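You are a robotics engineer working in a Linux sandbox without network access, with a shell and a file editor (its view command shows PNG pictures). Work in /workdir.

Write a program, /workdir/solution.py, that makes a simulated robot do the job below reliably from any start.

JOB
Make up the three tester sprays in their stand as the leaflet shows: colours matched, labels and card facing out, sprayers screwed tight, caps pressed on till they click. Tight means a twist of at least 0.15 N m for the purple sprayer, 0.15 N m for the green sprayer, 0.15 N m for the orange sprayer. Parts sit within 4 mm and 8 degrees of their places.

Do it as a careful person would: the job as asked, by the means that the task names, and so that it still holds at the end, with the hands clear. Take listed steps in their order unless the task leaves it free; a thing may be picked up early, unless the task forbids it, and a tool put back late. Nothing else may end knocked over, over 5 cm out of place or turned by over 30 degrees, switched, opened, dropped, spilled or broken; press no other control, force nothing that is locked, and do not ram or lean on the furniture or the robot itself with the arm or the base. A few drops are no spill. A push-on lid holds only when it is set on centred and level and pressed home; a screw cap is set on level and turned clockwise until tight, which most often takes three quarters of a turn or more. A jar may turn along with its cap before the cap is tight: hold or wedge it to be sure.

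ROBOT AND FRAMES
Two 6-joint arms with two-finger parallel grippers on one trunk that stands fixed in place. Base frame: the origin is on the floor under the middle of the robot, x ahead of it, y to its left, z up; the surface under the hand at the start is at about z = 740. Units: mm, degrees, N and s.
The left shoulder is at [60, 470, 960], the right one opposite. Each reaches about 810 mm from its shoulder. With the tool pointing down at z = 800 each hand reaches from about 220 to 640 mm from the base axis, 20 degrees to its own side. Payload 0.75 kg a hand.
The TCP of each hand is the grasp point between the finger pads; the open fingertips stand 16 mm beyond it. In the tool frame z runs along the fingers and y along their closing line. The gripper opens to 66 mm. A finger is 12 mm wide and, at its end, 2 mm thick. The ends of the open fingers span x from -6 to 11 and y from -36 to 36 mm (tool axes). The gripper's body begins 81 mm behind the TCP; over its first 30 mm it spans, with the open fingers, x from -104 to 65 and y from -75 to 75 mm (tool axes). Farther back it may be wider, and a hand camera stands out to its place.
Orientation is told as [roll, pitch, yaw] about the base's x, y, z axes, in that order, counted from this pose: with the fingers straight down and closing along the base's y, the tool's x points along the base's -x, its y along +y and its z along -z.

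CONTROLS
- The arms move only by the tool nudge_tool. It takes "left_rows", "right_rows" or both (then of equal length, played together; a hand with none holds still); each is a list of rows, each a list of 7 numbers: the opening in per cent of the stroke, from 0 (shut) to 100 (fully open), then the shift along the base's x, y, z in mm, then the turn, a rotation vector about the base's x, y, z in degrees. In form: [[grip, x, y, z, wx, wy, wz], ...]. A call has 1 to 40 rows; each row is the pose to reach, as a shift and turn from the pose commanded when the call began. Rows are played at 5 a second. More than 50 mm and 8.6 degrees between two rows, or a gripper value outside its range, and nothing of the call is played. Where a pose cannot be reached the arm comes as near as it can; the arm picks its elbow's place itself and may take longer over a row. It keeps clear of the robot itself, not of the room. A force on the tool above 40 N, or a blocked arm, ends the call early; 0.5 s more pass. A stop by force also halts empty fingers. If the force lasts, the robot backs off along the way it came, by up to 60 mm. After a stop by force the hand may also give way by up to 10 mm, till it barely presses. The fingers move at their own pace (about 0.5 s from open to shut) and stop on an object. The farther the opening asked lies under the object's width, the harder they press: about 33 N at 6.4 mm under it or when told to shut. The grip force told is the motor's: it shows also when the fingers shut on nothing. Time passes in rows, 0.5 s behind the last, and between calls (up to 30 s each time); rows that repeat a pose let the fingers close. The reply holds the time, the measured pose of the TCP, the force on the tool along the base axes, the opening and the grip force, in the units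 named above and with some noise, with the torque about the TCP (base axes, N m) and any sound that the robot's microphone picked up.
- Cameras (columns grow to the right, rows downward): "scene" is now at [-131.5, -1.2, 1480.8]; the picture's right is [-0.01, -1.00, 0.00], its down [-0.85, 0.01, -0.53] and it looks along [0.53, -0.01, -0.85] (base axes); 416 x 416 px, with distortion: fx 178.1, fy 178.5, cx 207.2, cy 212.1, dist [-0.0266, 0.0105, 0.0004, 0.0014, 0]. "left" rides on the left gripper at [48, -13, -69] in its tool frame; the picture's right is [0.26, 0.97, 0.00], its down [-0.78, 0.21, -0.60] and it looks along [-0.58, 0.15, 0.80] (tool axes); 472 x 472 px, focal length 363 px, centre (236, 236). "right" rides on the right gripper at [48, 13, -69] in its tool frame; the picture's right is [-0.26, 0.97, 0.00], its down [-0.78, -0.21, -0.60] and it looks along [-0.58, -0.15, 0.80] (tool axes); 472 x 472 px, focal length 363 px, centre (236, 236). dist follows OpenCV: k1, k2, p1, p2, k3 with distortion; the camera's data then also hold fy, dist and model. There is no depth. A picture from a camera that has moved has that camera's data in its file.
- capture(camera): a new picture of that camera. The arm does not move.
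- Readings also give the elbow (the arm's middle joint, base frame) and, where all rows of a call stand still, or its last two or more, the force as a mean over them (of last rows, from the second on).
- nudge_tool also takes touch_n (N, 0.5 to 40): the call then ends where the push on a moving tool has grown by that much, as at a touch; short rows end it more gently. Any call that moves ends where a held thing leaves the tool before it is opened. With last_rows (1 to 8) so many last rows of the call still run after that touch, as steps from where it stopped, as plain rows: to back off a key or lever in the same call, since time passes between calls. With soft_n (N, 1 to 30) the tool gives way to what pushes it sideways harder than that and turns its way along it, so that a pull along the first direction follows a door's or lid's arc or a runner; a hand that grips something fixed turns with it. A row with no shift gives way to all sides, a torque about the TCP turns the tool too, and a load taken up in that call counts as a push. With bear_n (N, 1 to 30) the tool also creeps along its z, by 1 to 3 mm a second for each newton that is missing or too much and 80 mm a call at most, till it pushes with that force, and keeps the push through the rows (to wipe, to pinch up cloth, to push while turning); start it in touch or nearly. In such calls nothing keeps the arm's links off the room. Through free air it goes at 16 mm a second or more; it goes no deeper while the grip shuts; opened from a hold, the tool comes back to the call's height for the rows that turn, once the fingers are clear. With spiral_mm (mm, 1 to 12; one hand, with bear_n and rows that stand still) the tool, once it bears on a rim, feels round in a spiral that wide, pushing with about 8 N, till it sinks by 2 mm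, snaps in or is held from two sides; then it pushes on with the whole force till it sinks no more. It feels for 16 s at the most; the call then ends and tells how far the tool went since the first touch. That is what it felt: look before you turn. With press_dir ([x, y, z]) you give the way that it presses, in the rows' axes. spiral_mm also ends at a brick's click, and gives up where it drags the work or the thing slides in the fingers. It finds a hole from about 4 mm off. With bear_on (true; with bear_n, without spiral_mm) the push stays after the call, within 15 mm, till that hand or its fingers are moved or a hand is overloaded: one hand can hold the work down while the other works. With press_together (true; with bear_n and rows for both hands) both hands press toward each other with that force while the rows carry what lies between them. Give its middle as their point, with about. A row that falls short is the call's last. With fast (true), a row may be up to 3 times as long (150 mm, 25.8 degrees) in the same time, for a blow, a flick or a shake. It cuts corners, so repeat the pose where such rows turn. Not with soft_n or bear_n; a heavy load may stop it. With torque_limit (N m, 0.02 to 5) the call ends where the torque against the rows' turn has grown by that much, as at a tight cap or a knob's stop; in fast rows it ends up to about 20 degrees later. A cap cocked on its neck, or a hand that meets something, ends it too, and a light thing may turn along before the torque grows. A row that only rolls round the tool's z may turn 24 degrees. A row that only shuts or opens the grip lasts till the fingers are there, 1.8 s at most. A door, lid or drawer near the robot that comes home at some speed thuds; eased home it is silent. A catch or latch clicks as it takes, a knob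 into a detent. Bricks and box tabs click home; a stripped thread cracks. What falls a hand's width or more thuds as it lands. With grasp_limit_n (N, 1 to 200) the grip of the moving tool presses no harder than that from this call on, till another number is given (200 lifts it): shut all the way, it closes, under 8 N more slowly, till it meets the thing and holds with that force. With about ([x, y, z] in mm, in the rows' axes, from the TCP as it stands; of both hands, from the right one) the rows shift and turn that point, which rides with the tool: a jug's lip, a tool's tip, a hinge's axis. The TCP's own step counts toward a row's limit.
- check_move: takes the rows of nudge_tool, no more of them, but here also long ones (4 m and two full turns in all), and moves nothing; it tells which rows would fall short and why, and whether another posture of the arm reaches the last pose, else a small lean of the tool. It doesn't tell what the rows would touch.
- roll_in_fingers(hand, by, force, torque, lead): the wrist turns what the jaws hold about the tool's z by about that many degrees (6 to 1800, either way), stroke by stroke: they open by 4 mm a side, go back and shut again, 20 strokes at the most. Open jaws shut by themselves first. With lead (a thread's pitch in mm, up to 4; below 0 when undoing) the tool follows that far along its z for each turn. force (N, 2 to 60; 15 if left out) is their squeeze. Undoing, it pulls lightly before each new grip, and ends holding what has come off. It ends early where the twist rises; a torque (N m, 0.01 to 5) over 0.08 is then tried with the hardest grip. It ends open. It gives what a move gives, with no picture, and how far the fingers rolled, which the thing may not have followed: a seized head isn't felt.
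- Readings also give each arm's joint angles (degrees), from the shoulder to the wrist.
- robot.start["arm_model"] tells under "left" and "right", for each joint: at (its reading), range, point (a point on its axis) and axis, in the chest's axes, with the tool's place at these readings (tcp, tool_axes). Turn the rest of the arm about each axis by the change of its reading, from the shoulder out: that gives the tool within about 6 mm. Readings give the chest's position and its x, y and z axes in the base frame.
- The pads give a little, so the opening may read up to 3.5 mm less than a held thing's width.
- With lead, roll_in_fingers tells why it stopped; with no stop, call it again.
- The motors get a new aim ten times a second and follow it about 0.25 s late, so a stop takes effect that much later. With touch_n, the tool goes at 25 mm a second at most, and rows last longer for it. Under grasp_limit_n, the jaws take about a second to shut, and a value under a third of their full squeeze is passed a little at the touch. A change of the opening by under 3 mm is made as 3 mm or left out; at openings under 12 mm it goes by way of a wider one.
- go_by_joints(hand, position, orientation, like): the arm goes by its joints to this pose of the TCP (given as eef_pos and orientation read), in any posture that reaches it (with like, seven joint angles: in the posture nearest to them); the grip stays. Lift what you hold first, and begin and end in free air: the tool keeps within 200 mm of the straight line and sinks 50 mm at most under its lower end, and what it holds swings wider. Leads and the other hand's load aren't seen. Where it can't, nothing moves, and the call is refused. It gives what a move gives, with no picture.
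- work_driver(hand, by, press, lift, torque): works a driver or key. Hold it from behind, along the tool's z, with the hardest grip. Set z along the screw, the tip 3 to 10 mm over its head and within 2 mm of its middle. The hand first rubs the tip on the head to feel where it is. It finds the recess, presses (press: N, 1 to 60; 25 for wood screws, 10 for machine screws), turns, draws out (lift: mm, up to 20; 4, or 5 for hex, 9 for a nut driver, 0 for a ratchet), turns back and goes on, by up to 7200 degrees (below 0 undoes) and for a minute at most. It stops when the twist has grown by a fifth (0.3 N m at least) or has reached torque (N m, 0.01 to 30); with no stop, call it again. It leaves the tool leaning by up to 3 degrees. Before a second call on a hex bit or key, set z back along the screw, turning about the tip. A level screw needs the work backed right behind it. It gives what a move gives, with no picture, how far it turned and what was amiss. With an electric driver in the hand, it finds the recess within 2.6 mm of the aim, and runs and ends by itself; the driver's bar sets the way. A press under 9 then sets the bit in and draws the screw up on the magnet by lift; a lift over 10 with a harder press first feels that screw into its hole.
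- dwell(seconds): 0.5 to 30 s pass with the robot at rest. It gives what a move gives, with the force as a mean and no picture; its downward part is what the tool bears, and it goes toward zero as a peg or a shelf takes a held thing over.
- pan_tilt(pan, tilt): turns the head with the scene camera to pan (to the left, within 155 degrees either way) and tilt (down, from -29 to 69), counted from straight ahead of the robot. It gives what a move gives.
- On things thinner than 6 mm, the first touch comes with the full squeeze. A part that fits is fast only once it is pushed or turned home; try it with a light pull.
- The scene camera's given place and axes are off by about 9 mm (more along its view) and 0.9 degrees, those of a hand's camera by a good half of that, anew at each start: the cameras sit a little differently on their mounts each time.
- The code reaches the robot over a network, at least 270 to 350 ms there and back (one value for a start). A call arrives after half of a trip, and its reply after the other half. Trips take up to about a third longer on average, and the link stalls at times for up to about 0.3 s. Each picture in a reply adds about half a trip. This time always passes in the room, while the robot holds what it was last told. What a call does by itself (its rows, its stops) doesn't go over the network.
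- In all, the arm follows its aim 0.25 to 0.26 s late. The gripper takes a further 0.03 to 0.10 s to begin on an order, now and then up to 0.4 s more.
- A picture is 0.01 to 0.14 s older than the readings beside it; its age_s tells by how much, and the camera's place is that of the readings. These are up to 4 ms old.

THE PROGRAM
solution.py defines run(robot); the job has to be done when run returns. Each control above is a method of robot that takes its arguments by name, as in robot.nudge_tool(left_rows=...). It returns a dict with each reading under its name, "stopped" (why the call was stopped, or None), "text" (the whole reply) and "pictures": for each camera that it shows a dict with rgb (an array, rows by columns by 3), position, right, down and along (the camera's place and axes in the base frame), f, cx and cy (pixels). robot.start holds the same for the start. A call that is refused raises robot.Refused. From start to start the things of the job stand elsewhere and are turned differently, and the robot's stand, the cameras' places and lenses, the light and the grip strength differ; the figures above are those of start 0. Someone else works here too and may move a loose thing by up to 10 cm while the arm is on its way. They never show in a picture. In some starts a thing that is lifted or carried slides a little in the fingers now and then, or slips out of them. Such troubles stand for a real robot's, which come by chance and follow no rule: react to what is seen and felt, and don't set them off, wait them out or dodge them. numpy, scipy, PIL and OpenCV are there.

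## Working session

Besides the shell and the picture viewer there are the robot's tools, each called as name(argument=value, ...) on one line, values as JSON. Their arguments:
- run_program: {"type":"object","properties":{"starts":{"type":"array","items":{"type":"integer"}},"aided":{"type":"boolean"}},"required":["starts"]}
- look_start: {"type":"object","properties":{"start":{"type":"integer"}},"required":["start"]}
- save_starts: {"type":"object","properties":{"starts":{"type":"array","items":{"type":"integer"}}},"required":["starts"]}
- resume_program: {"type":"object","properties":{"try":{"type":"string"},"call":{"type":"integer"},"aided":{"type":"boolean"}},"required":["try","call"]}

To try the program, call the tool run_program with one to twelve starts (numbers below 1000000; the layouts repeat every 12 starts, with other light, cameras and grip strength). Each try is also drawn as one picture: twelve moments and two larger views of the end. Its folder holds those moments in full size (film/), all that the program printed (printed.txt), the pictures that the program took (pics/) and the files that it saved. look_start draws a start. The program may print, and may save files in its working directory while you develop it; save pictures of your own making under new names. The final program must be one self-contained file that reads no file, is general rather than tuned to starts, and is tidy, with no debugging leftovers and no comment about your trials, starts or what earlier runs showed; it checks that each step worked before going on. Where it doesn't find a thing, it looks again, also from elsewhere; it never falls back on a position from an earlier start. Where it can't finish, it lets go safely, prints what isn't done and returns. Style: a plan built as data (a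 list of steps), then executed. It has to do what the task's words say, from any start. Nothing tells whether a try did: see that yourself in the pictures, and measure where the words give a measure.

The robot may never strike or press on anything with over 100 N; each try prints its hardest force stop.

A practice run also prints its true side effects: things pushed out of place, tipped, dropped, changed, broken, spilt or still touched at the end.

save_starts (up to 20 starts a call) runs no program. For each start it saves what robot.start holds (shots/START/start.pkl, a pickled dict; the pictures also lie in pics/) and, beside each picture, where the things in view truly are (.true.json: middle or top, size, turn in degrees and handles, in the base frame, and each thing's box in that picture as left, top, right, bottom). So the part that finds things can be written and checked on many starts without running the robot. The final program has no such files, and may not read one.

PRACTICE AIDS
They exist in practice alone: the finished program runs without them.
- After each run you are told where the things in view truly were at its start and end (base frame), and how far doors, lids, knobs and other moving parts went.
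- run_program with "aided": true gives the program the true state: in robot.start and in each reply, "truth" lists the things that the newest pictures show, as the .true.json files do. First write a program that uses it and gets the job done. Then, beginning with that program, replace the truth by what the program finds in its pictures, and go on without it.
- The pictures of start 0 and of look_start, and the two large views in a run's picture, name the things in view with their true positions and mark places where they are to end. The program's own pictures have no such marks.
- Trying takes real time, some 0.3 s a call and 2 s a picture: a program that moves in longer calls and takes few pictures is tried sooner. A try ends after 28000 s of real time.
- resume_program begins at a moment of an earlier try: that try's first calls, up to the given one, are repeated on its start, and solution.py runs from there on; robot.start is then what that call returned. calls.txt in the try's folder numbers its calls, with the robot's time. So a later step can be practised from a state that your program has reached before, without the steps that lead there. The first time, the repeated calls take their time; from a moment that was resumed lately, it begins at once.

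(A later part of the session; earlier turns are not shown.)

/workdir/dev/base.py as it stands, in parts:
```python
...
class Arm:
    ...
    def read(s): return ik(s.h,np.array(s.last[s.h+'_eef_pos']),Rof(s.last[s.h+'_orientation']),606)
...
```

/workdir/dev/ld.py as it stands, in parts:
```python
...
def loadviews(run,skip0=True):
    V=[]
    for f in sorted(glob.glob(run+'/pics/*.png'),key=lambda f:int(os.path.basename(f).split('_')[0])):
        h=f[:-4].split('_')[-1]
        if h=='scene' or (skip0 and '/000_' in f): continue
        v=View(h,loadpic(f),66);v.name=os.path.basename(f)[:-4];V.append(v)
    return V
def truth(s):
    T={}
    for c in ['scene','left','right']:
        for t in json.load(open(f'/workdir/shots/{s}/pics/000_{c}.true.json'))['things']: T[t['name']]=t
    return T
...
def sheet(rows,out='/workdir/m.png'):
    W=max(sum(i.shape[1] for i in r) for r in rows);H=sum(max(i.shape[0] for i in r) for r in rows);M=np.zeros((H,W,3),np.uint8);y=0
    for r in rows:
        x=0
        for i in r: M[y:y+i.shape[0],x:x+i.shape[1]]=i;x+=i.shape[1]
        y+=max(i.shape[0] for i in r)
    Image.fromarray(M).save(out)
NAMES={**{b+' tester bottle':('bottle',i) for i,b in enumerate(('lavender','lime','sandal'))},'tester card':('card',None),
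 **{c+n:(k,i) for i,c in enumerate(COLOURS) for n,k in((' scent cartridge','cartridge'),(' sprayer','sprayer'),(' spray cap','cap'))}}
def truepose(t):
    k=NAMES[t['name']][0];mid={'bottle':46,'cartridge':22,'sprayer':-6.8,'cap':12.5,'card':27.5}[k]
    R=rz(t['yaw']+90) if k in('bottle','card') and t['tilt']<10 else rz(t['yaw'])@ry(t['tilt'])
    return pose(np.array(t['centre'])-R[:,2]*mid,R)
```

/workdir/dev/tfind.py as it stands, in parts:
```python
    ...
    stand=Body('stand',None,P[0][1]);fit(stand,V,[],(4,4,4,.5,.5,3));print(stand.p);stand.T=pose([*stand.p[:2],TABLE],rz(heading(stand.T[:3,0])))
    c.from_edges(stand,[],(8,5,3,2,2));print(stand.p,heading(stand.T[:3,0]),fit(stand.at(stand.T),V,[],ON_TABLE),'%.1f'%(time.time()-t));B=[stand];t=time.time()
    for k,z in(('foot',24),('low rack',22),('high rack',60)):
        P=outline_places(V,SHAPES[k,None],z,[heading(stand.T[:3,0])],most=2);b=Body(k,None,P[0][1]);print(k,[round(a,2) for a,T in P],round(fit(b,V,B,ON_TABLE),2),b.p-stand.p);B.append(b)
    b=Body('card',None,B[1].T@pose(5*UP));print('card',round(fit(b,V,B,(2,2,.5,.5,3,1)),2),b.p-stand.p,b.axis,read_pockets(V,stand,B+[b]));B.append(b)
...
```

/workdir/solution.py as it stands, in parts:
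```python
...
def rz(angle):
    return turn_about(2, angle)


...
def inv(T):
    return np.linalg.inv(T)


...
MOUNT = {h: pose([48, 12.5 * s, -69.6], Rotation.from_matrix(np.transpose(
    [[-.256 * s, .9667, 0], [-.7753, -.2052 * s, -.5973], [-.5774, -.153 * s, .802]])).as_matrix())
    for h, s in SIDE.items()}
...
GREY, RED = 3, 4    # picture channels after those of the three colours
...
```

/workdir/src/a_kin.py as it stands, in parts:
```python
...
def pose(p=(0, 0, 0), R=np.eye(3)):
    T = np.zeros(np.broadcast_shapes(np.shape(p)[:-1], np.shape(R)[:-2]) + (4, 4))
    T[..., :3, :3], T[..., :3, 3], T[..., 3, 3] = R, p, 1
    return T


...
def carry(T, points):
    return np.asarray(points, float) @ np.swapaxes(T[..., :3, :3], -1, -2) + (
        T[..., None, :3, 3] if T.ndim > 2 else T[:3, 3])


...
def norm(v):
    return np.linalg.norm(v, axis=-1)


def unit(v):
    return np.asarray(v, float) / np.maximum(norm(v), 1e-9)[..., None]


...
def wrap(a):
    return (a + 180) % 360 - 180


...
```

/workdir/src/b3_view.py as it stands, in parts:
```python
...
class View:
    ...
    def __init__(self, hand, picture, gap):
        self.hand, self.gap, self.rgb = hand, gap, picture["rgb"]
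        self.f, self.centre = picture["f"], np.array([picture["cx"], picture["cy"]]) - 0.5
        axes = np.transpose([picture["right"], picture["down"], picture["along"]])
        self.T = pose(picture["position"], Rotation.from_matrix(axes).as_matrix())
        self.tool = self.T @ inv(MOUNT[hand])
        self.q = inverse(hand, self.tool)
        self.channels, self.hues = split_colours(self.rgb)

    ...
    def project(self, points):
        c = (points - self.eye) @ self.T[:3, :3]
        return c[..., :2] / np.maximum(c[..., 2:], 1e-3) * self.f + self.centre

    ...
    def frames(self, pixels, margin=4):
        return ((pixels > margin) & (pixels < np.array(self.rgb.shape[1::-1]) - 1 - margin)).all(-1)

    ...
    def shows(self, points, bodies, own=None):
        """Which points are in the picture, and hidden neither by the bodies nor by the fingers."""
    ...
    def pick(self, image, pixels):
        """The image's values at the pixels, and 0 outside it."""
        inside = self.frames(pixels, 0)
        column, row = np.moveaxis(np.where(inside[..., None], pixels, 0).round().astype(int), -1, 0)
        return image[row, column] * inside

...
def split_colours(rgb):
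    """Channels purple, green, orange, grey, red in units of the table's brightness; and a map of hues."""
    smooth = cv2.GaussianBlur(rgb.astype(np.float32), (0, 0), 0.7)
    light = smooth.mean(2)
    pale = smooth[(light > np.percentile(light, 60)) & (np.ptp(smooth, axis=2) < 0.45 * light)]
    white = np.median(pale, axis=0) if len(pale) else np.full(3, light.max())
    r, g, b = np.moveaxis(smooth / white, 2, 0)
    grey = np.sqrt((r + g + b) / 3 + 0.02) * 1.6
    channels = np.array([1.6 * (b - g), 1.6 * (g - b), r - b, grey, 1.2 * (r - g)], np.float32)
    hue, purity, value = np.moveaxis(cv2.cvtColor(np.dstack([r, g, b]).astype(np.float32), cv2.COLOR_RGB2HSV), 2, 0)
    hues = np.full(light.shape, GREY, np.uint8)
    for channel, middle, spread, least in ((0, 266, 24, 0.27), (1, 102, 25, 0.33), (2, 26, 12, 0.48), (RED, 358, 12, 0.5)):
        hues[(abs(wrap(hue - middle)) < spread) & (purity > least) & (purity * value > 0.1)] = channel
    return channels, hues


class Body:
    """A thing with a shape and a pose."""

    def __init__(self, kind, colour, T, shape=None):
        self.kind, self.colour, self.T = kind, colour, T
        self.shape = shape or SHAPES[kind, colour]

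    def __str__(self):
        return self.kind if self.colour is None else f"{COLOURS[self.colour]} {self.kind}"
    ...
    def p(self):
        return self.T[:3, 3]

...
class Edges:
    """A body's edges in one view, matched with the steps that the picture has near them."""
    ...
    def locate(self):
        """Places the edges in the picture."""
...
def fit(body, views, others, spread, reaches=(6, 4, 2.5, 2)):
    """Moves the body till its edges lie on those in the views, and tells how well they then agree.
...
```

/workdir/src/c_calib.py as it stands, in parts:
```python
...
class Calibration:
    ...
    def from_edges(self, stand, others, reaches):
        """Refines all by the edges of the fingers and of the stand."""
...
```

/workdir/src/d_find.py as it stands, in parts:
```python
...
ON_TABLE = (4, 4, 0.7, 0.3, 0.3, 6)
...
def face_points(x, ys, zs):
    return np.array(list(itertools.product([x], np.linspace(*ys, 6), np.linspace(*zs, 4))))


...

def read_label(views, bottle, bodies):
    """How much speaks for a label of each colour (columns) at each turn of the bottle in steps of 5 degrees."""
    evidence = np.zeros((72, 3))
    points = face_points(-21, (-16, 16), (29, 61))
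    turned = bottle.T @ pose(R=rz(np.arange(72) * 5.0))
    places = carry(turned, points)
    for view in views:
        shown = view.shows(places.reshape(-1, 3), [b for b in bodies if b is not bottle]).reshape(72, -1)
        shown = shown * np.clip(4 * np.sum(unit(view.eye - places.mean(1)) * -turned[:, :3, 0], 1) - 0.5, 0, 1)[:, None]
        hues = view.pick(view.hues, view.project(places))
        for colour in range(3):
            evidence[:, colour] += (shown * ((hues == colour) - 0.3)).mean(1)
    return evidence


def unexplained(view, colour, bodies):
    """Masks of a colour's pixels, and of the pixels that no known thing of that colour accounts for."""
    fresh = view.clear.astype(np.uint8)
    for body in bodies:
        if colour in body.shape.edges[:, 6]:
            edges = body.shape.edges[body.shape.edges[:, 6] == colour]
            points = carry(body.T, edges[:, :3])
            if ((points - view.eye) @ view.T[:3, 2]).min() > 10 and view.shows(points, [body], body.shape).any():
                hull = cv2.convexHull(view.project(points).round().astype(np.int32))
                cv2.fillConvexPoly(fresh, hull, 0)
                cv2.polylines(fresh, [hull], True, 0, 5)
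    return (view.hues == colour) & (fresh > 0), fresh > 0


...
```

View /workdir/m.png

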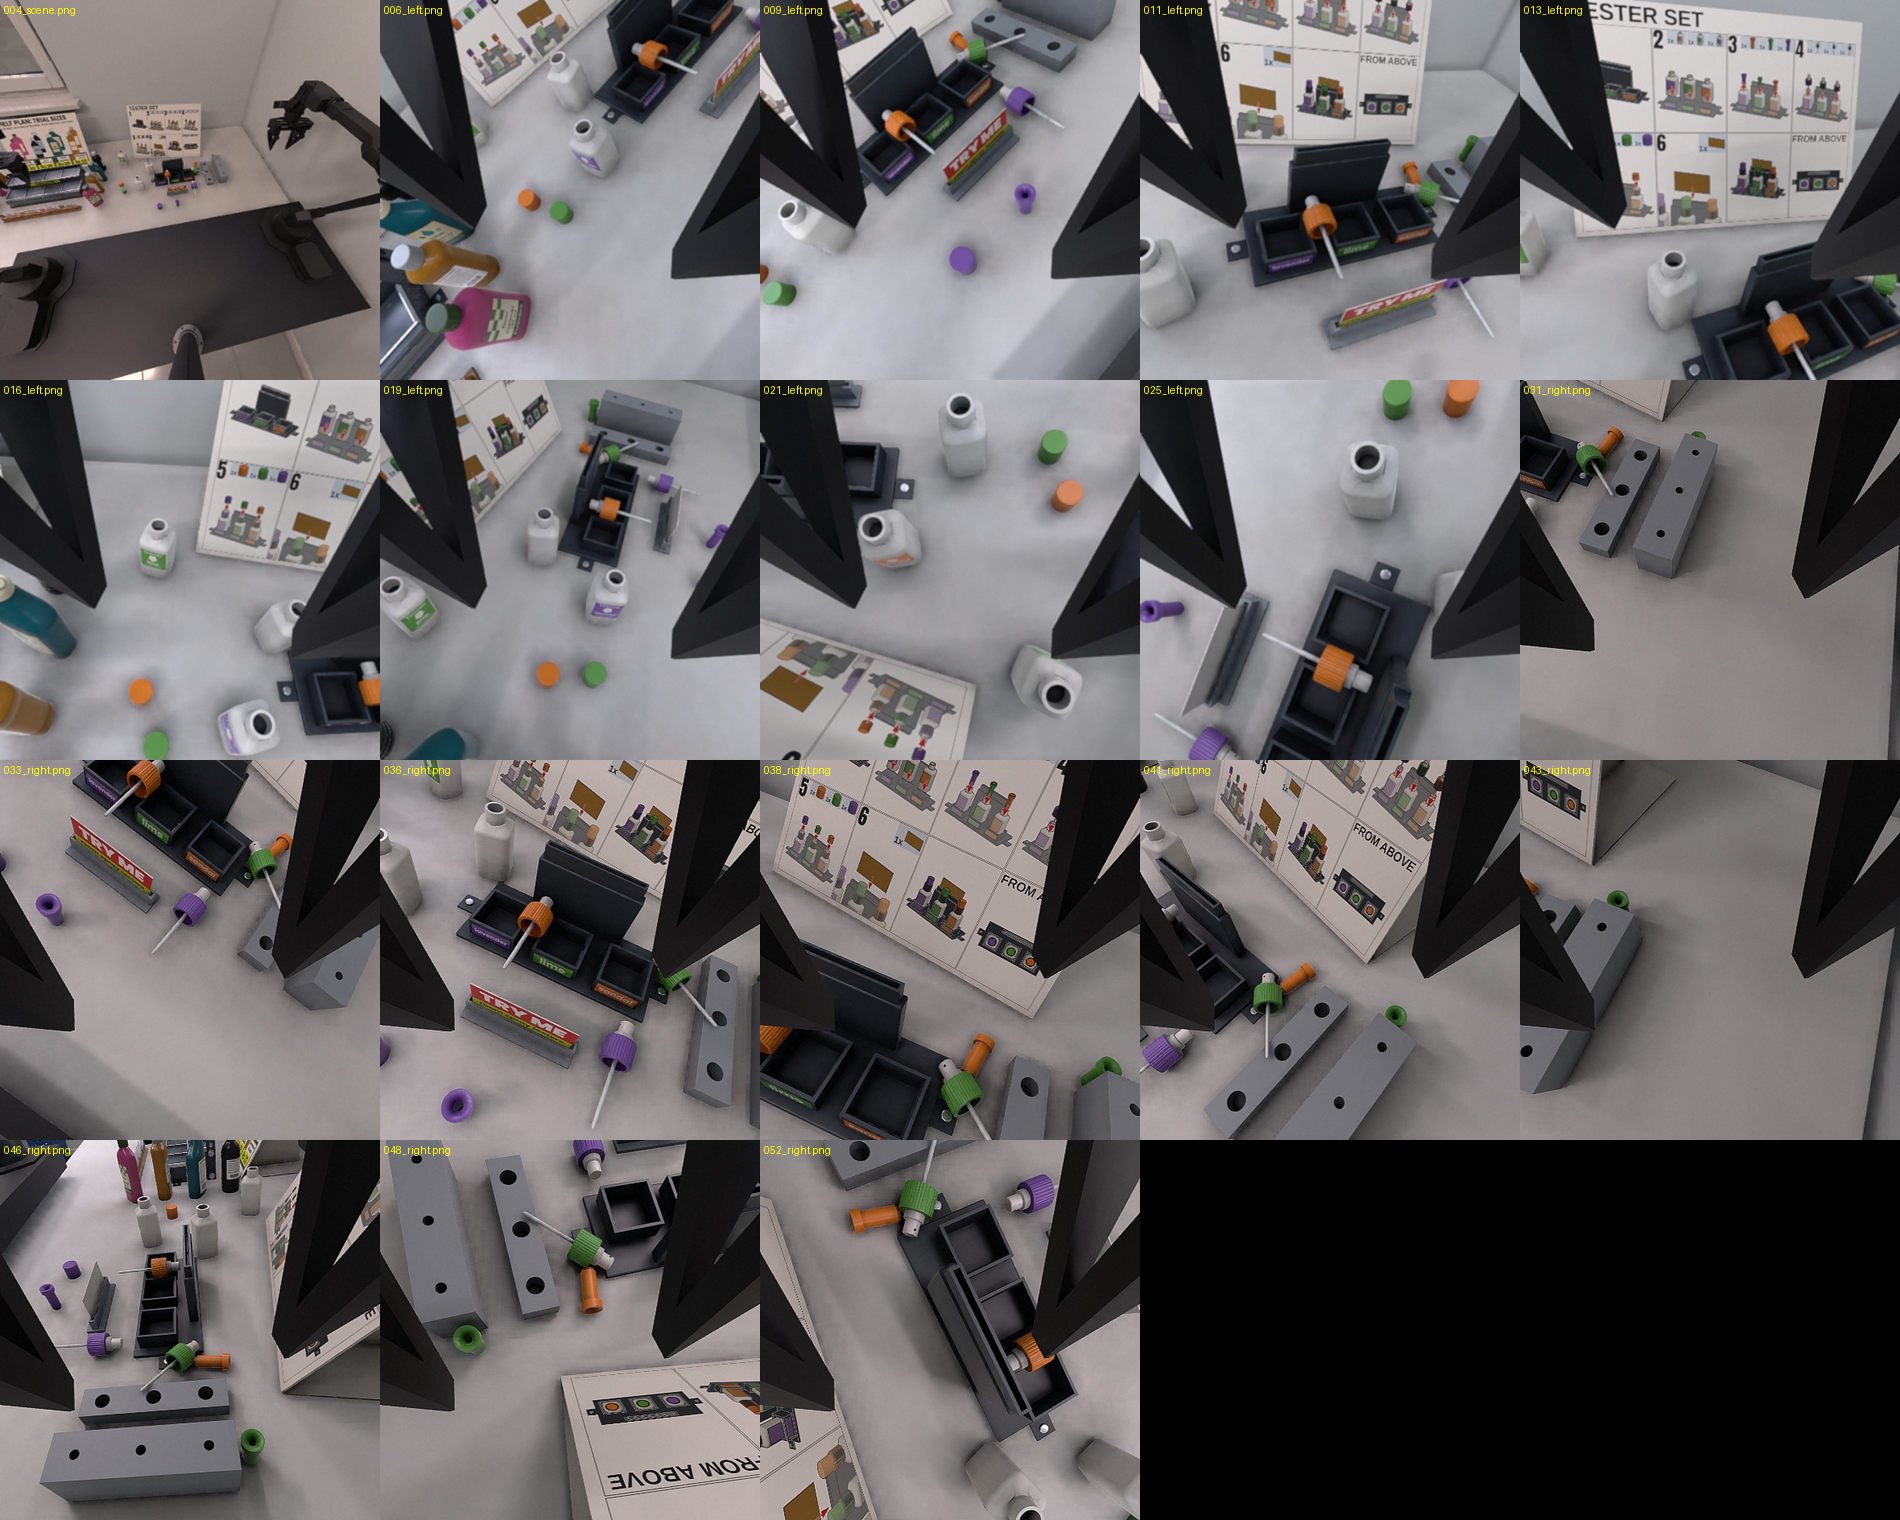

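```bash
cd /workdir && python3 - <<'E'
import re
s=open('src/d_find.py').read()
old=s[s.index('def read_label'):s.index('def unexplained')]
new='''def read_label(views, bottle, bodies):
    """How much speaks for a label of each colour (columns) at each turn of the bottle in steps of 5 degrees."""
    evidence = np.zeros((72, 3))
    turned = bottle.T @ pose(R=rz(np.arange(72) * 5.0))
    places = carry(turned, face_points(-21, (-16, 16), (29, 61)))
    for view in views:
        shown = view.shows(places.reshape(-1, 3), [b for b in bodies if b is not bottle]).reshape(72, -1)
        shown = shown * np.clip(4 * np.sum(unit(view.eye - places.mean(1)) * -turned[:, :3, 0], 1) - 0.5, 0, 1)[:, None]
        tints = view.pick(view.tints, view.project(places))
        for colour in range(3):
            evidence[:, colour] += (shown * ((tints == colour) - 0.3)).mean(1)
    return evidence


'''
s=s.replace(old,new)
open('src/d_find.py','w').write(s)
s=open('src/b3_view.py').read()
s=s.replace("self.channels, self.hues = split_colours(self.rgb)","self.channels, self.hues, self.tints = split_colours(self.rgb)")
old=s[s.index('    hues = np.full(light.shape'):s.index('class Body')]
new='''    hues, tints = np.full((2,) + light.shape, GREY, np.uint8)
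    for channel, middle, spread, least in ((0, 266, 24, 0.27), (1, 102, 25, 0.33), (2, 26, 12, 0.48), (RED, 358, 12, 0.5)):
        alike = (abs(wrap(hue - middle)) < spread) & (purity * value > 0.1)
        hues[alike & (purity > least)] = tints[alike & (purity > least * 0.45)] = channel
    return channels, hues, tints


'''
s=s.replace(old,new).replace("in units of the table's brightness; and a map of hues.","in units of the table's brightness; maps of strong and of pale hues.")
open('src/b3_view.py','w').write(s)
s=open('dev/tfind.py').read()
s=s.replace("c.from_edges(stand,[],(8,5,3,2,2))","c.from_edges(stand,[],(10,7,5,3,2,2))")
s=s.replace("most=2);b=Body(k,None,P[0][1]);print(k,[round(a,2) for a,T in P],round(fit(b,V,B,ON_TABLE),2),b.p-stand.p);B.append(b)","most=4);bb=[Body(k,None,T) for a,T in P];sc=[round(fit(b,V,B,ON_TABLE),2) for b in bb];b=bb[np.argmax(sc)];print(k,[round(float(a),2) for a,T in P],np.array(sc),b.p-stand.p);B.append(b)")
open('dev/tfind.py','w').write(s)
E
(timeout 570 python3 dev/tfind.py 0 1 2 3 > /tmp/a.txt 2>&1 &) ; timeout 570 python3 dev/tfind.py 4 5 7 9 11 > /tmp/b.txt 2>&1; sleep 5; cat /tmp/a.txt /tmp/b.txt | sed 's/np.float[0-9]*//g; s/array//g' | cut -c1-170
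```

```text
005_start0 sift 4.0 210
stand [((0.61), ([548. , -57.5]), (0.0)), ((0.43), ([548. ,  17.5]), (0.0))]
[549.19 -58.03 736.68]
[548.56 -57.98 740.  ] 0.13406956502821613 0.7966969775057766 2.3
foot [0.45, 0.44, 0.36, 0.34] [0.2  0.61 0.21 0.17] [-100.34   -0.24   -0.59]
low rack [0.71, 0.44, 0.42, 0.24] [0.75 0.47 0.45 0.28] [   0.4  -190.11   -0.07]
high rack [0.69, 0.39, 0.39, 0.19] [0.76 0.38 0.37 0.23] [   0.38 -265.1     0.28]
card 0.63 [-100.81   -0.09    5.65] [-0.01 -0.    1.  ] (0, 1, 2)
mouths [((0.74), ([489., 130.])), ((0.65), ([397., 224.])), ((0.61), ([611., 233.])), ((0.18), ([ 687., -206.])), ((0.17), ([486., 377.]))] 2.7
  purple bottle [ 1.29 -0.32 -0.32] 0.64 [-1.99  1.67  0.34  0.09  0.21 -0.76]
  orange bottle [0.   0.   1.16] 0.67 [-1.58  2.09  0.31 -0.04 -0.12 -2.37]
  green bottle [0.   1.15 0.  ] 0.62 [-1.71  2.98 -0.06  0.4   0.07 -1.16]
0.5
  purple cap 0.93 0.82 [-1.76  1.89  0.35] 0.6
  purple sprayer 0.89 0.72 [-1.65  1.98  0.33] 1.4
  purple cartridge 0.82 0.73 [-0.69  2.26  0.45] 0.4
  green sprayer 0.93 0.69 [-1.27  1.54  0.27] 0.4
  green cap 0.86 0.77 [-1.75  1.93  0.05] 0.7
  green cartridge 0.82 0.67 [-1.42  1.12  2.03] 0.3
  orange cap 0.93 0.82 [-1.58  2.02  0.64] 1.1
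  orange sprayer 0.89 0.62 [-0.8   1.97 -0.1 ] 0.6
  orange cartridge 0.8 0.74 [-0.93  2.38  0.17] 0.5
3.1
005_start1 sift 3.3 186
stand [((0.65), ([545. , -57.5]), (0.0)), ((0.44), ([545.,  19.]), (0.0))]
[545.67 -56.72 738.47]
[545.54 -57.2  740.  ] 0.31026054580343554 0.7527949656904023 2.5
foot [0.46, 0.45, 0.4, 0.36] [0.19 0.53 0.19 0.19] [-100.33   -0.48   -0.91]
low rack [0.71, 0.44, 0.41, 0.22] [0.77 0.5  0.42 0.29] [   0.93 -190.07    0.01]
high rack [0.68, 0.39, 0.39, 0.2] [0.78 0.43 0.38 0.24] [   1.23 -265.12    0.2 ]
card 0.62 [-101.19   -0.52    5.75] [-0. -0.  1.] (0, 1, 2)
mouths [((0.75), ([524., 144.])), ((0.68), ([604., 181.])), ((0.67), ([446., 226.])), ((0.21), ([ 743., -205.])), ((0.19), ([ 722., -214.]))] 2.2
  orange bottle [-0.27 -0.27  1.68] 0.55 [-4.99  3.6  -0.06  0.07  0.13  1.92]
  purple bottle [1.97 0.   0.  ] 0.58 [-5.68  3.41 -0.29  0.15  0.05 -0.39]
  green bottle [-0.04  0.25 -0.04] 0.51 [-6.01  2.41 -0.02 -0.07  0.04  2.03]
0.4
  purple cap 0.93 0.76 [-4.38  2.14  0.46] 0.3
  purple cartridge 0.87 0.68 [-4.47  2.41  0.24] 0.5
  MISSING 0
  green sprayer 0.86 0.64 [-2.43  2.54 -0.34] 1.7
  green cap 0.85 0.75 [-4.62  4.48  0.11] 3.8
  green cartridge 0.76 0.62 [-4.78  1.77  1.99] 0.3
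  orange cap 0.9 0.85 [-4.14  2.21  0.54] 0.2
  orange sprayer 0.81 0.71 [-7.62  2.2   1.01] 29.1
  MISSING 2
2.6
007_start14 sift 3.3 203
stand [((0.68), ([542. , -66.5]), (0.0)), ((0.49), ([542. ,   8.5]), (0.0))]
[541.72 -66.98 738.61]
[541.79 -66.65 740.  ] -0.8357462231359083 0.7865245531959427 2.5
foot [0.45, 0.45, 0.44, 0.41] [0.2  0.59 0.2  0.19] [-100.26    1.5    -0.74]
low rack [0.71, 0.42, 0.41, 0.23] [0.74 0.45 0.41 0.26] [  -2.92 -190.14   -0.05]
high rack [0.7, 0.4, 0.4, 0.2] [0.75 0.4  0.41 0.28] [  -4.14 -265.19    0.37]
card 0.65 [-100.8     1.39    5.49] [-0.01 -0.    1.  ] (0, 1, 2)
mouths [((0.75), ([599., 127.])), ((0.75), ([515., 151.])), ((0.7), ([412., 137.])), ((0.22), ([ 690., -232.])), ((0.19), ([324.,  43.]))] 2.7
  purple bottle [0. 0. 0.] 0.66 [ 79.06 -30.57   0.04  -0.08  -0.27  13.14]
  purple bottle [ 0.78 -0.28 -0.28] 0.62 [-4.93 -6.17  0.27  0.17  0.16 -0.08]
  orange bottle [-0.29 -0.29  1.17] 0.57 [-5.23 -5.32  0.41 -0.15 -0.07 -0.96]
0.6
  purple cap 0.91 0.77 [-7.59 -4.05  0.43] 0.5
  purple cartridge 0.82 0.65 [-9.61 -3.82  2.42] 0.6
  MISSING 0
  green cartridge 0.89 0.67 [-9.31 -8.29  0.21] 0.8
  green sprayer 0.82 0.46 [-13.62  -8.43   1.49] 3.5
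  green cap 0.79 0.78 [-6.68 -5.77  0.47] 0.6
  orange cartridge 0.9 0.74 [-12.1   -6.2    0.92] 1.0
  orange cap 0.9 0.79 [-6.84 -3.87  0.55] 0.1
  orange sprayer 0.89 0.62 [-8.1  -3.74 -0.41] 0.7
3.4
005_start3 sift 2.6 173
stand [((0.77), ([ 501.5, -111.5]), (0.0)), ((0.54), ([501.5, -36.5]), (0.0))]
[ 501.36 -112.28  739.97]
[ 500.96 -112.44  740.  ] -0.5605382205437364 0.8505089757159476 1.8
foot [0.45, 0.45, 0.44, 0.33] [0.24 0.19 0.65 0.18] [-100.17    1.01   -0.63]
low rack [0.66, 0.39, 0.37, 0.26] [0.78 0.43 0.48 0.3 ] [  -2.05 -189.89    0.1 ]
high rack [0.61, 0.34, 0.34, 0.19] [0.79 0.42 0.39 0.19] [  -2.72 -265.14    0.19]
card 0.73 [-100.85    1.18    5.75] [-0.   -0.01  1.  ] (0, 1, 2)
mouths [((0.79), ([605.,   4.])), ((0.7), ([328., -47.])), ((0.5), ([ 305., -177.])), ((0.22), ([ 504., -250.])), ((0.21), ([ 298., -256.]))] 1.9
  purple bottle [0. 0. 0.] 0.67 [ 301.25  179.22   -0.24    0.05   -0.01 -119.28]
  orange bottle [-0.12 -0.12  1.38] 0.69 [ 1.09 -0.94  0.95  0.07  0.37 -2.26]
  purple bottle [0.81 0.   0.  ] 0.6 [ 0.39 -0.39  1.53  0.11  0.26 -1.87]
0.4
  purple cap 0.92 0.88 [ 3.36 -2.81 -0.15] 0.4
  purple sprayer 0.92 0.71 [-0.83 -0.94  0.36] 1.6
  purple cartridge 0.8 0.75 [ 2.62 -2.17  0.52] 0.4
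  green sprayer 0.9 0.72 [-1.34 -8.55  0.3 ] 41.0
  green cap 0.86 0.83 [ 2.62 -1.36  0.47] 0.8
  green cartridge 0.82 0.76 [-0.05 -3.02  0.61] 0.7
  orange cap 0.92 0.89 [ 2.7  -1.21  0.83] 0.5
  MISSING 2
3.2
007_start12 sift 3.5 211
stand [((0.64), ([548. , -57.5]), (0.0)), ((0.45), ([548. ,  17.5]), (0.0))]
[548.12 -56.95 736.76]
[548.11 -57.52 740.  ] 0.15899538259258877 0.812556661973636 2.2
foot [0.48, 0.47, 0.43, 0.38] [0.6  0.2  0.22 0.22] [-100.15   -0.24   -0.7 ]
low rack [0.7, 0.44, 0.42, 0.26] [0.79 0.46 0.47 0.29] [   0.31 -190.06    0.04]
high rack [0.66, 0.37, 0.37, 0.19] [0.8  0.42 0.36 0.23] [   0.37 -265.11    0.33]
card 0.64 [-100.66   -0.14    5.71] [-0.01 -0.    1.  ] (0, 1, 2)
mouths [((0.78), ([489., 130.])), ((0.56), ([611., 234.])), ((0.44), ([397., 224.])), ((0.18), ([ 684., -207.])), ((0.17), ([ 445., -277.]))] 2.5
  purple bottle [ 1.19 -0.31 -0.31] 0.65 [-2.28  1.88  0.29 -0.07  0.17 -1.42]
  green bottle [0.   1.25 0.  ] 0.62 [-2.5   3.42 -0.09  0.41  0.23 -1.24]
  orange bottle [0.   0.   0.79] 0.6 [-2.15  1.88  0.58 -0.39  0.09 -1.26]
0.5
  purple cap 0.93 0.84 [-2.1   2.29  0.33] 0.4
  purple sprayer 0.92 0.73 [-2.13  2.61  0.7 ] 1.9
  purple cartridge 0.79 0.76 [-1.17  2.6   0.32] 0.4
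  green sprayer 0.92 0.73 [-1.78  1.83  0.67] 1.7
  green cap 0.87 0.78 [-1.96  2.77  0.15] 1.2
  green cartridge 0.86 0.69 [-1.95  1.67  1.14] 0.2
  orange cap 0.92 0.79 [-1.71  2.45  0.65] 0.3
  orange sprayer 0.87 0.57 [-1.57  2.5  -1.16] 2.4
  orange cartridge 0.82 0.73 [-1.46  2.95 -0.21] 0.7
3.0
005_start4 sift 3.7 226
stand [((0.55), ([498.5, -66.5]), (0.0)), ((0.36), ([ 497. , -141.5]), (0.0))]
[498.59 -67.14 744.69]
[498.76 -66.7  740.  ] -0.969779809559634 0.7430176810785989 2.3
foot [0.44, 0.41, 0.38, 0.35] [0.22 0.53 0.17 0.14] [-100.32    1.84   -0.73]
low rack [0.72, 0.41, 0.4, 0.23] [0.76 0.47 0.43 0.27] [  -3.45 -190.18    0.19]
high rack [0.69, 0.39, 0.38, 0.21] [0.75 0.4  0.35 0.26] [  -4.8  -265.21    0.51]
card 0.76 [-100.95    1.71    5.76] [-0.01 -0.    1.  ] (0, 1, 2)
mouths [((0.71), ([475., 127.])), ((0.69), ([582.,  64.])), ((0.58), ([697., 216.])), ((0.25), ([440., 371.])), ((0.2), ([ 405., -285.]))] 2.6
  purple bottle [ 0.89 -0.36 -0.36] 0.58 [ 1.92 -5.57  0.33  0.15 -0.04 -0.36]
  orange bottle [0.   0.   0.06] 0.56 [ 0.61 -7.63  0.04  0.33  0.25  0.27]
  green bottle [0.   1.48 0.  ] 0.54 [ 3.07 -9.8   0.37 -0.11  0.3  -0.62]
0.5
  purple sprayer 0.93 0.67 [-3.49 -4.78  0.27] 1.8
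  purple cap 0.9 0.83 [ 0.48 -3.98  0.18] 1.0
  purple cartridge 0.85 0.71 [-1.31 -3.12  0.63] 1.1
  green cartridge 0.82 0.67 [-5.58 -8.31  0.39] 0.1
  green cap 0.77 0.76 [ 3.96 -5.67  0.4 ] 0.8
  MISSING 1
  orange sprayer 0.84 0.66 [  5.6  -12.78   0.25] 90.8
  orange cap 0.84 0.83 [ 4.35 -6.    0.38] 0.7
  orange cartridge 0.77 0.54 [-28.58 -25.18   1.81] 85.6
3.3
007_start17 sift 2.7 167
stand [((0.75), ([548. , -63.5]), (0.0)), ((0.53), ([ 548. , -138.5]), (0.0))]
[547.8  -63.61 740.63]
[547.54 -63.68 740.  ] -0.7697794815672231 0.8177234802900969 1.8
foot [0.49, 0.48, 0.44, 0.32] [0.63 0.2  0.2  0.14] [-100.24    1.33   -0.72]
low rack [0.73, 0.44, 0.43, 0.24] [0.82 0.48 0.45 0.29] [  -2.75 -189.98    0.15]
high rack [0.61, 0.39, 0.33, 0.19] [0.76 0.4  0.34 0.19] [  -3.97 -265.07    0.53]
card 0.67 [-100.66    1.38    5.8 ] [-0.01 -0.    1.  ] (0, 1, 2)
mouths [((0.78), ([512.,  97.])), ((0.74), ([358., -49.])), ((0.52), ([684., 256.])), ((0.38), ([ 578., -358.])), ((0.19), ([475., 312.]))] 2.1
  orange bottle [-0.3 -0.3  1.9] 0.69 [-0.1  -3.73  0.29 -0.01  0.22  0.57]
  purple bottle [ 0.91 -0.31 -0.31] 0.63 [-2.42 -0.75  0.85  0.22  0.1   0.42]
  green bottle [0.   0.78 0.  ] 0.6 [ 1.34 -5.44 -0.53 -0.12  0.17  0.75]
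0.4
  purple cap 0.93 0.85 [ 1.16 -3.42  0.4 ] 0.6
  purple sprayer 0.93 0.64 [-5.03 -0.53  0.43] 1.6
  purple cartridge 0.82 0.75 [-4.07 -1.99  0.75] 0.2
  green cap 0.86 0.83 [ 1.04 -3.17  0.57] 0.6
  green cartridge 0.85 0.66 [-18.82  21.82   0.34] 85.6
  green sprayer 0.81 0.76 [-5.93 -5.13  0.35] 6.0
  orange cap 0.92 0.86 [ 0.1 -2.3  0.5] 0.2
  orange sprayer 0.88 0.69 [-6.38 -0.58  1.22] 1.8
  orange cartridge 0.82 0.77 [ 0.07 -4.92  0.08] 0.4
2.5
005_start7 sift 2.2 178
stand [((0.79), ([551. , -60.5]), (0.0)), ((0.54), ([551. ,  14.5]), (0.0))]
[551.3  -60.61 738.93]
[550.53 -61.02 740.  ] -0.14627629016050792 0.8244418855856005 1.9
foot [0.46, 0.45, 0.41, 0.4] [0.2  0.62 0.22 0.22] [-100.16    0.27   -0.6 ]
low rack [0.75, 0.42, 0.42, 0.26] [0.84 0.5  0.5  0.31] [  -0.72 -189.91    0.06]
high rack [0.67, 0.4, 0.39, 0.2] [0.81 0.43 0.44 0.22] [  -1.01 -264.98    0.12]
card 0.69 [-100.74    0.3     5.83] [-0.01 -0.    1.  ] (0, 1, 2)
mouths [((0.78), ([529., 123.])), ((0.76), ([640., -11.])), ((0.71), ([370.,  45.])), ((0.2), ([ 357., -289.])), ((0.19), ([ 627., -441.]))] 2.6
  orange bottle [-0.24 -0.24  2.07] 0.69 [ 0.76 -1.26  0.23  0.12  0.37  0.41]
  green bottle [0.   0.81 0.  ] 0.76 [ 0.45 -1.77 -0.13  0.09  0.17 -0.36]
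  purple bottle [ 1.64 -0.38 -0.38] 0.7 [ 0.42 -0.4   0.41  0.33  0.35  1.12]
0.7
  purple cap 0.93 0.85 [ 1.86 -1.26  0.71] 0.4
  purple sprayer 0.91 0.64 [-0.82 -0.78  0.15] 1.1
  purple cartridge 0.83 0.74 [-0.12 -0.99  1.12] 0.4
  green sprayer 0.9 0.65 [0.07 0.55 1.35] 2.3
  green cap 0.8 0.83 [-0.02 -1.18  0.75] 0.2
  MISSING 1
  orange cap 0.92 0.87 [ 1.18 -1.23 -0.01] 1.1
  orange sprayer 0.8 0.77 [ 0.   -0.91  0.42] 1.1
  MISSING 2
3.2
007_start21 sift 4.0 193
stand [((0.75), ([543.5, -63.5]), (0.0)), ((0.51), ([543.5,  11.5]), (0.0))]
[543.53 -64.07 739.18]
[543.48 -64.09 740.  ] -0.47468190936015614 0.7955407244917072 2.1
foot [0.47, 0.44, 0.39, 0.35] [0.51 0.2  0.2  0.17] [-100.1     0.77    0.16]
low rack [0.7, 0.41, 0.41, 0.24] [0.78 0.46 0.46 0.28] [  -1.89 -189.92    0.1 ]
high rack [0.68, 0.4, 0.38, 0.21] [0.8  0.43 0.43 0.25] [  -2.52 -264.83    0.2 ]
card 0.61 [-100.5     1.      5.56] [-0.01 -0.01  1.  ] (0, 1, 2)
mouths [((0.73), ([619., 125.])), ((0.69), ([342.,  43.])), ((0.54), ([317., 211.])), ((0.19), ([490., 373.])), ((0.17), ([693., 167.]))] 1.9
  green bottle [0.   0.75 0.  ] 0.66 [-5.31 -4.49 -0.02  0.34  0.34 -0.7 ]
  orange bottle [-0.15 -0.15  0.93] 0.66 [-5.85 -2.83  0.55  0.17  0.52 -0.61]
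  purple bottle [0.5 0.  0. ] 0.57 [-4.31 -2.71  1.21 -0.41  0.16  1.67]
0.3
  purple cap 0.91 0.79 [-4.67 -3.52  0.56] 0.2
  purple sprayer 0.89 0.66 [-7.42 -4.71  0.08] 1.6
  purple cartridge 0.88 0.67 [11.68 14.55  0.39] 74.5
  green sprayer 0.9 0.58 [-6.55 -2.78 -0.59] 3.0
  green cap 0.88 0.81 [-4.94 -3.47  0.33] 0.6
  green cartridge 0.83 0.7 [-7.   -3.77  0.82] 0.4
  orange cartridge 0.88 0.71 [-8.46 -2.2   2.69] 0.1
  orange cap 0.88 0.85 [-5.55 -3.3   0.51] 0.3
  MISSING 2
3.0
005_start11 sift 2.9 265
stand [((0.74), ([ 503. , -162.5]), (0.0)), ((0.51), ([ 501.5, -237.5]), (0.0))]
[ 502.44 -163.17  739.61]
[ 502.06 -162.33  740.  ] 0.04079596879067042 0.8307593895571855 2.5
foot [0.48, 0.44, 0.44, 0.38] [0.62 0.17 0.15 0.19] [-100.32    0.03   -0.74]
low rack [0.67, 0.4, 0.39, 0.23] [0.78 0.47 0.5  0.28] [   0.05 -189.94    0.08]
high rack [0.49, 0.28, 0.27, 0.19] [0.69 0.39 0.32 0.15] [  -0.01 -264.95    0.32]
card 0.71 [-100.71   -0.11    5.64] [-0.01 -0.    1.  ] (0, 1, 2)
mouths [((0.75), ([546., 100.])), ((0.73), ([503., 166.])), ((0.63), ([365.,  65.])), ((0.22), ([511., 315.])), ((0.19), ([279., -97.]))] 2.4
  green bottle [-0.15  1.47 -0.15] 0.59 [ 2.43 -2.56 -0.39 -0.07 -0.11 -0.9 ]
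  purple bottle [ 0.47 -0.3  -0.3 ] 0.57 [ 2.   -2.19 -0.07  0.24 -0.27  2.81]
  orange bottle [-0.24 -0.24  0.69] 0.59 [ 1.82 -1.48  0.92  0.79  0.39 -1.14]
0.6
  purple cap 0.92 0.84 [ 1.61 -1.99  0.22] 0.7
  purple cartridge 0.87 0.74 [ 2.68 -2.57  0.07] 1.1
  MISSING 0
  green cap 0.82 0.78 [ 609.66 -117.35  739.15] 1.5
  green cartridge 0.81 0.72 [ 2.49 -3.31  0.89] 1.0
  green sprayer 0.73 0.44 [-1.78  8.27 -2.61] 87.5
  orange cap 0.89 0.84 [ 2.22 -1.89 -0.25] 1.2
  orange cartridge 0.78 0.75 [ 609.91 -171.24  740.03] 0.2
  MISSING 2
2.8
```

```bash
cd /workdir && cat > dev/crop.py <<'E'
exec(open('/workdir/dev/ld.py').read())
RUNS={0:'005_start0',1:'005_start1',2:'007_start14',3:'005_start3',4:'005_start4',5:'007_start17',7:'005_start7',9:'007_start21',11:'005_start11'}
def crops(V,B,p,n=8,half=55,size=230,marks=True):
    out=[]
    for v in sorted(V,key=lambda v:norm(v.eye-p)):
        c=v.project(p[None])[0]
        if len(out)>=n or not v.frames(c) or not v.pick(v.clear,c[None])[0]: continue
        r=half*v.f/((p-v.eye)@v.T[:3,2]);k=size/(2*r)
        im=cv2.warpAffine((255*np.clip(v.rgb/190.,0,1)**.7).astype(np.uint8),np.array([[k,0,size/2-k*c[0]],[0,k,size/2-k*c[1]]]),(size,size),flags=cv2.INTER_CUBIC)
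        for b in B:
            if marks and norm(b.middle-p)<120 and b.kind not in('stand','foot','low rack','high rack','card'):
                e=Edges(b,v,B);e.locate()
                for x in (e.pixels-c)*k+size/2: cv2.circle(im,(int(x[0]*8),int(x[1]*8)),6,(0,255,255),-1,cv2.LINE_AA,3)
        out.append(np.ascontiguousarray(im[::-1,::-1]))
    return out
if __name__=='__main__':
  rows=[]
  for a in sys.argv[1:]:
    s,kind,col=a.split(',');s=int(s);run=RUNS[s]
    x,cloud,B,Ts=pickle.load(open(f'/tmp/find_{run}.pkl','rb'));B=[Body(*b) for b in B];V=loadviews('runs/'+run)[:18]
    for v,T in zip(V,Ts): v.T=T;v.tool=T@inv(MOUNT[v.hand])
    TR={NAMES[n]:t_ for n,t_ in truth(s).items() if n in NAMES}
    t=TR.get((kind,int(col)));print(a,t and (t['centre'],t['tilt'],t['yaw']))
    if t: rows.append(crops(V,B,Body(kind,int(col),truepose(t)).core))
  sheet(rows)
E
python3 dev/crop.py 1,sprayer,0 1,cartridge,2 2,sprayer,0 3,sprayer,2 4,sprayer,1 7,cartridge,1 7,cartridge,2 9,sprayer,2 11,sprayer,0 11,sprayer,2
```

```text
1,sprayer,0 ([641.0, -269.0, 756.0], 90, 26.0)
1,cartridge,2 ([611.0, -398.0, 762.0], 0, 72.0)
2,sprayer,0 ([478.0, -201.0, 756.0], 90, 147.0)
3,sprayer,2 ([601.0, -142.0, 756.0], 90, 153.0)
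4,sprayer,1 ([518.0, -206.0, 760.0], 98, -37.0)
7,cartridge,1 ([476.0, -400.0, 762.0], 0, -148.0)
7,cartridge,2 ([659.0, -439.0, 762.0], 0, -54.0)
9,sprayer,2 ([677.0, -332.0, 756.0], 90, -147.0)
11,sprayer,0 ([482.0, -547.0, 756.0], 90, 0.0)
11,sprayer,2 ([280.0, -175.0, 756.0], 90, 78.0)
```

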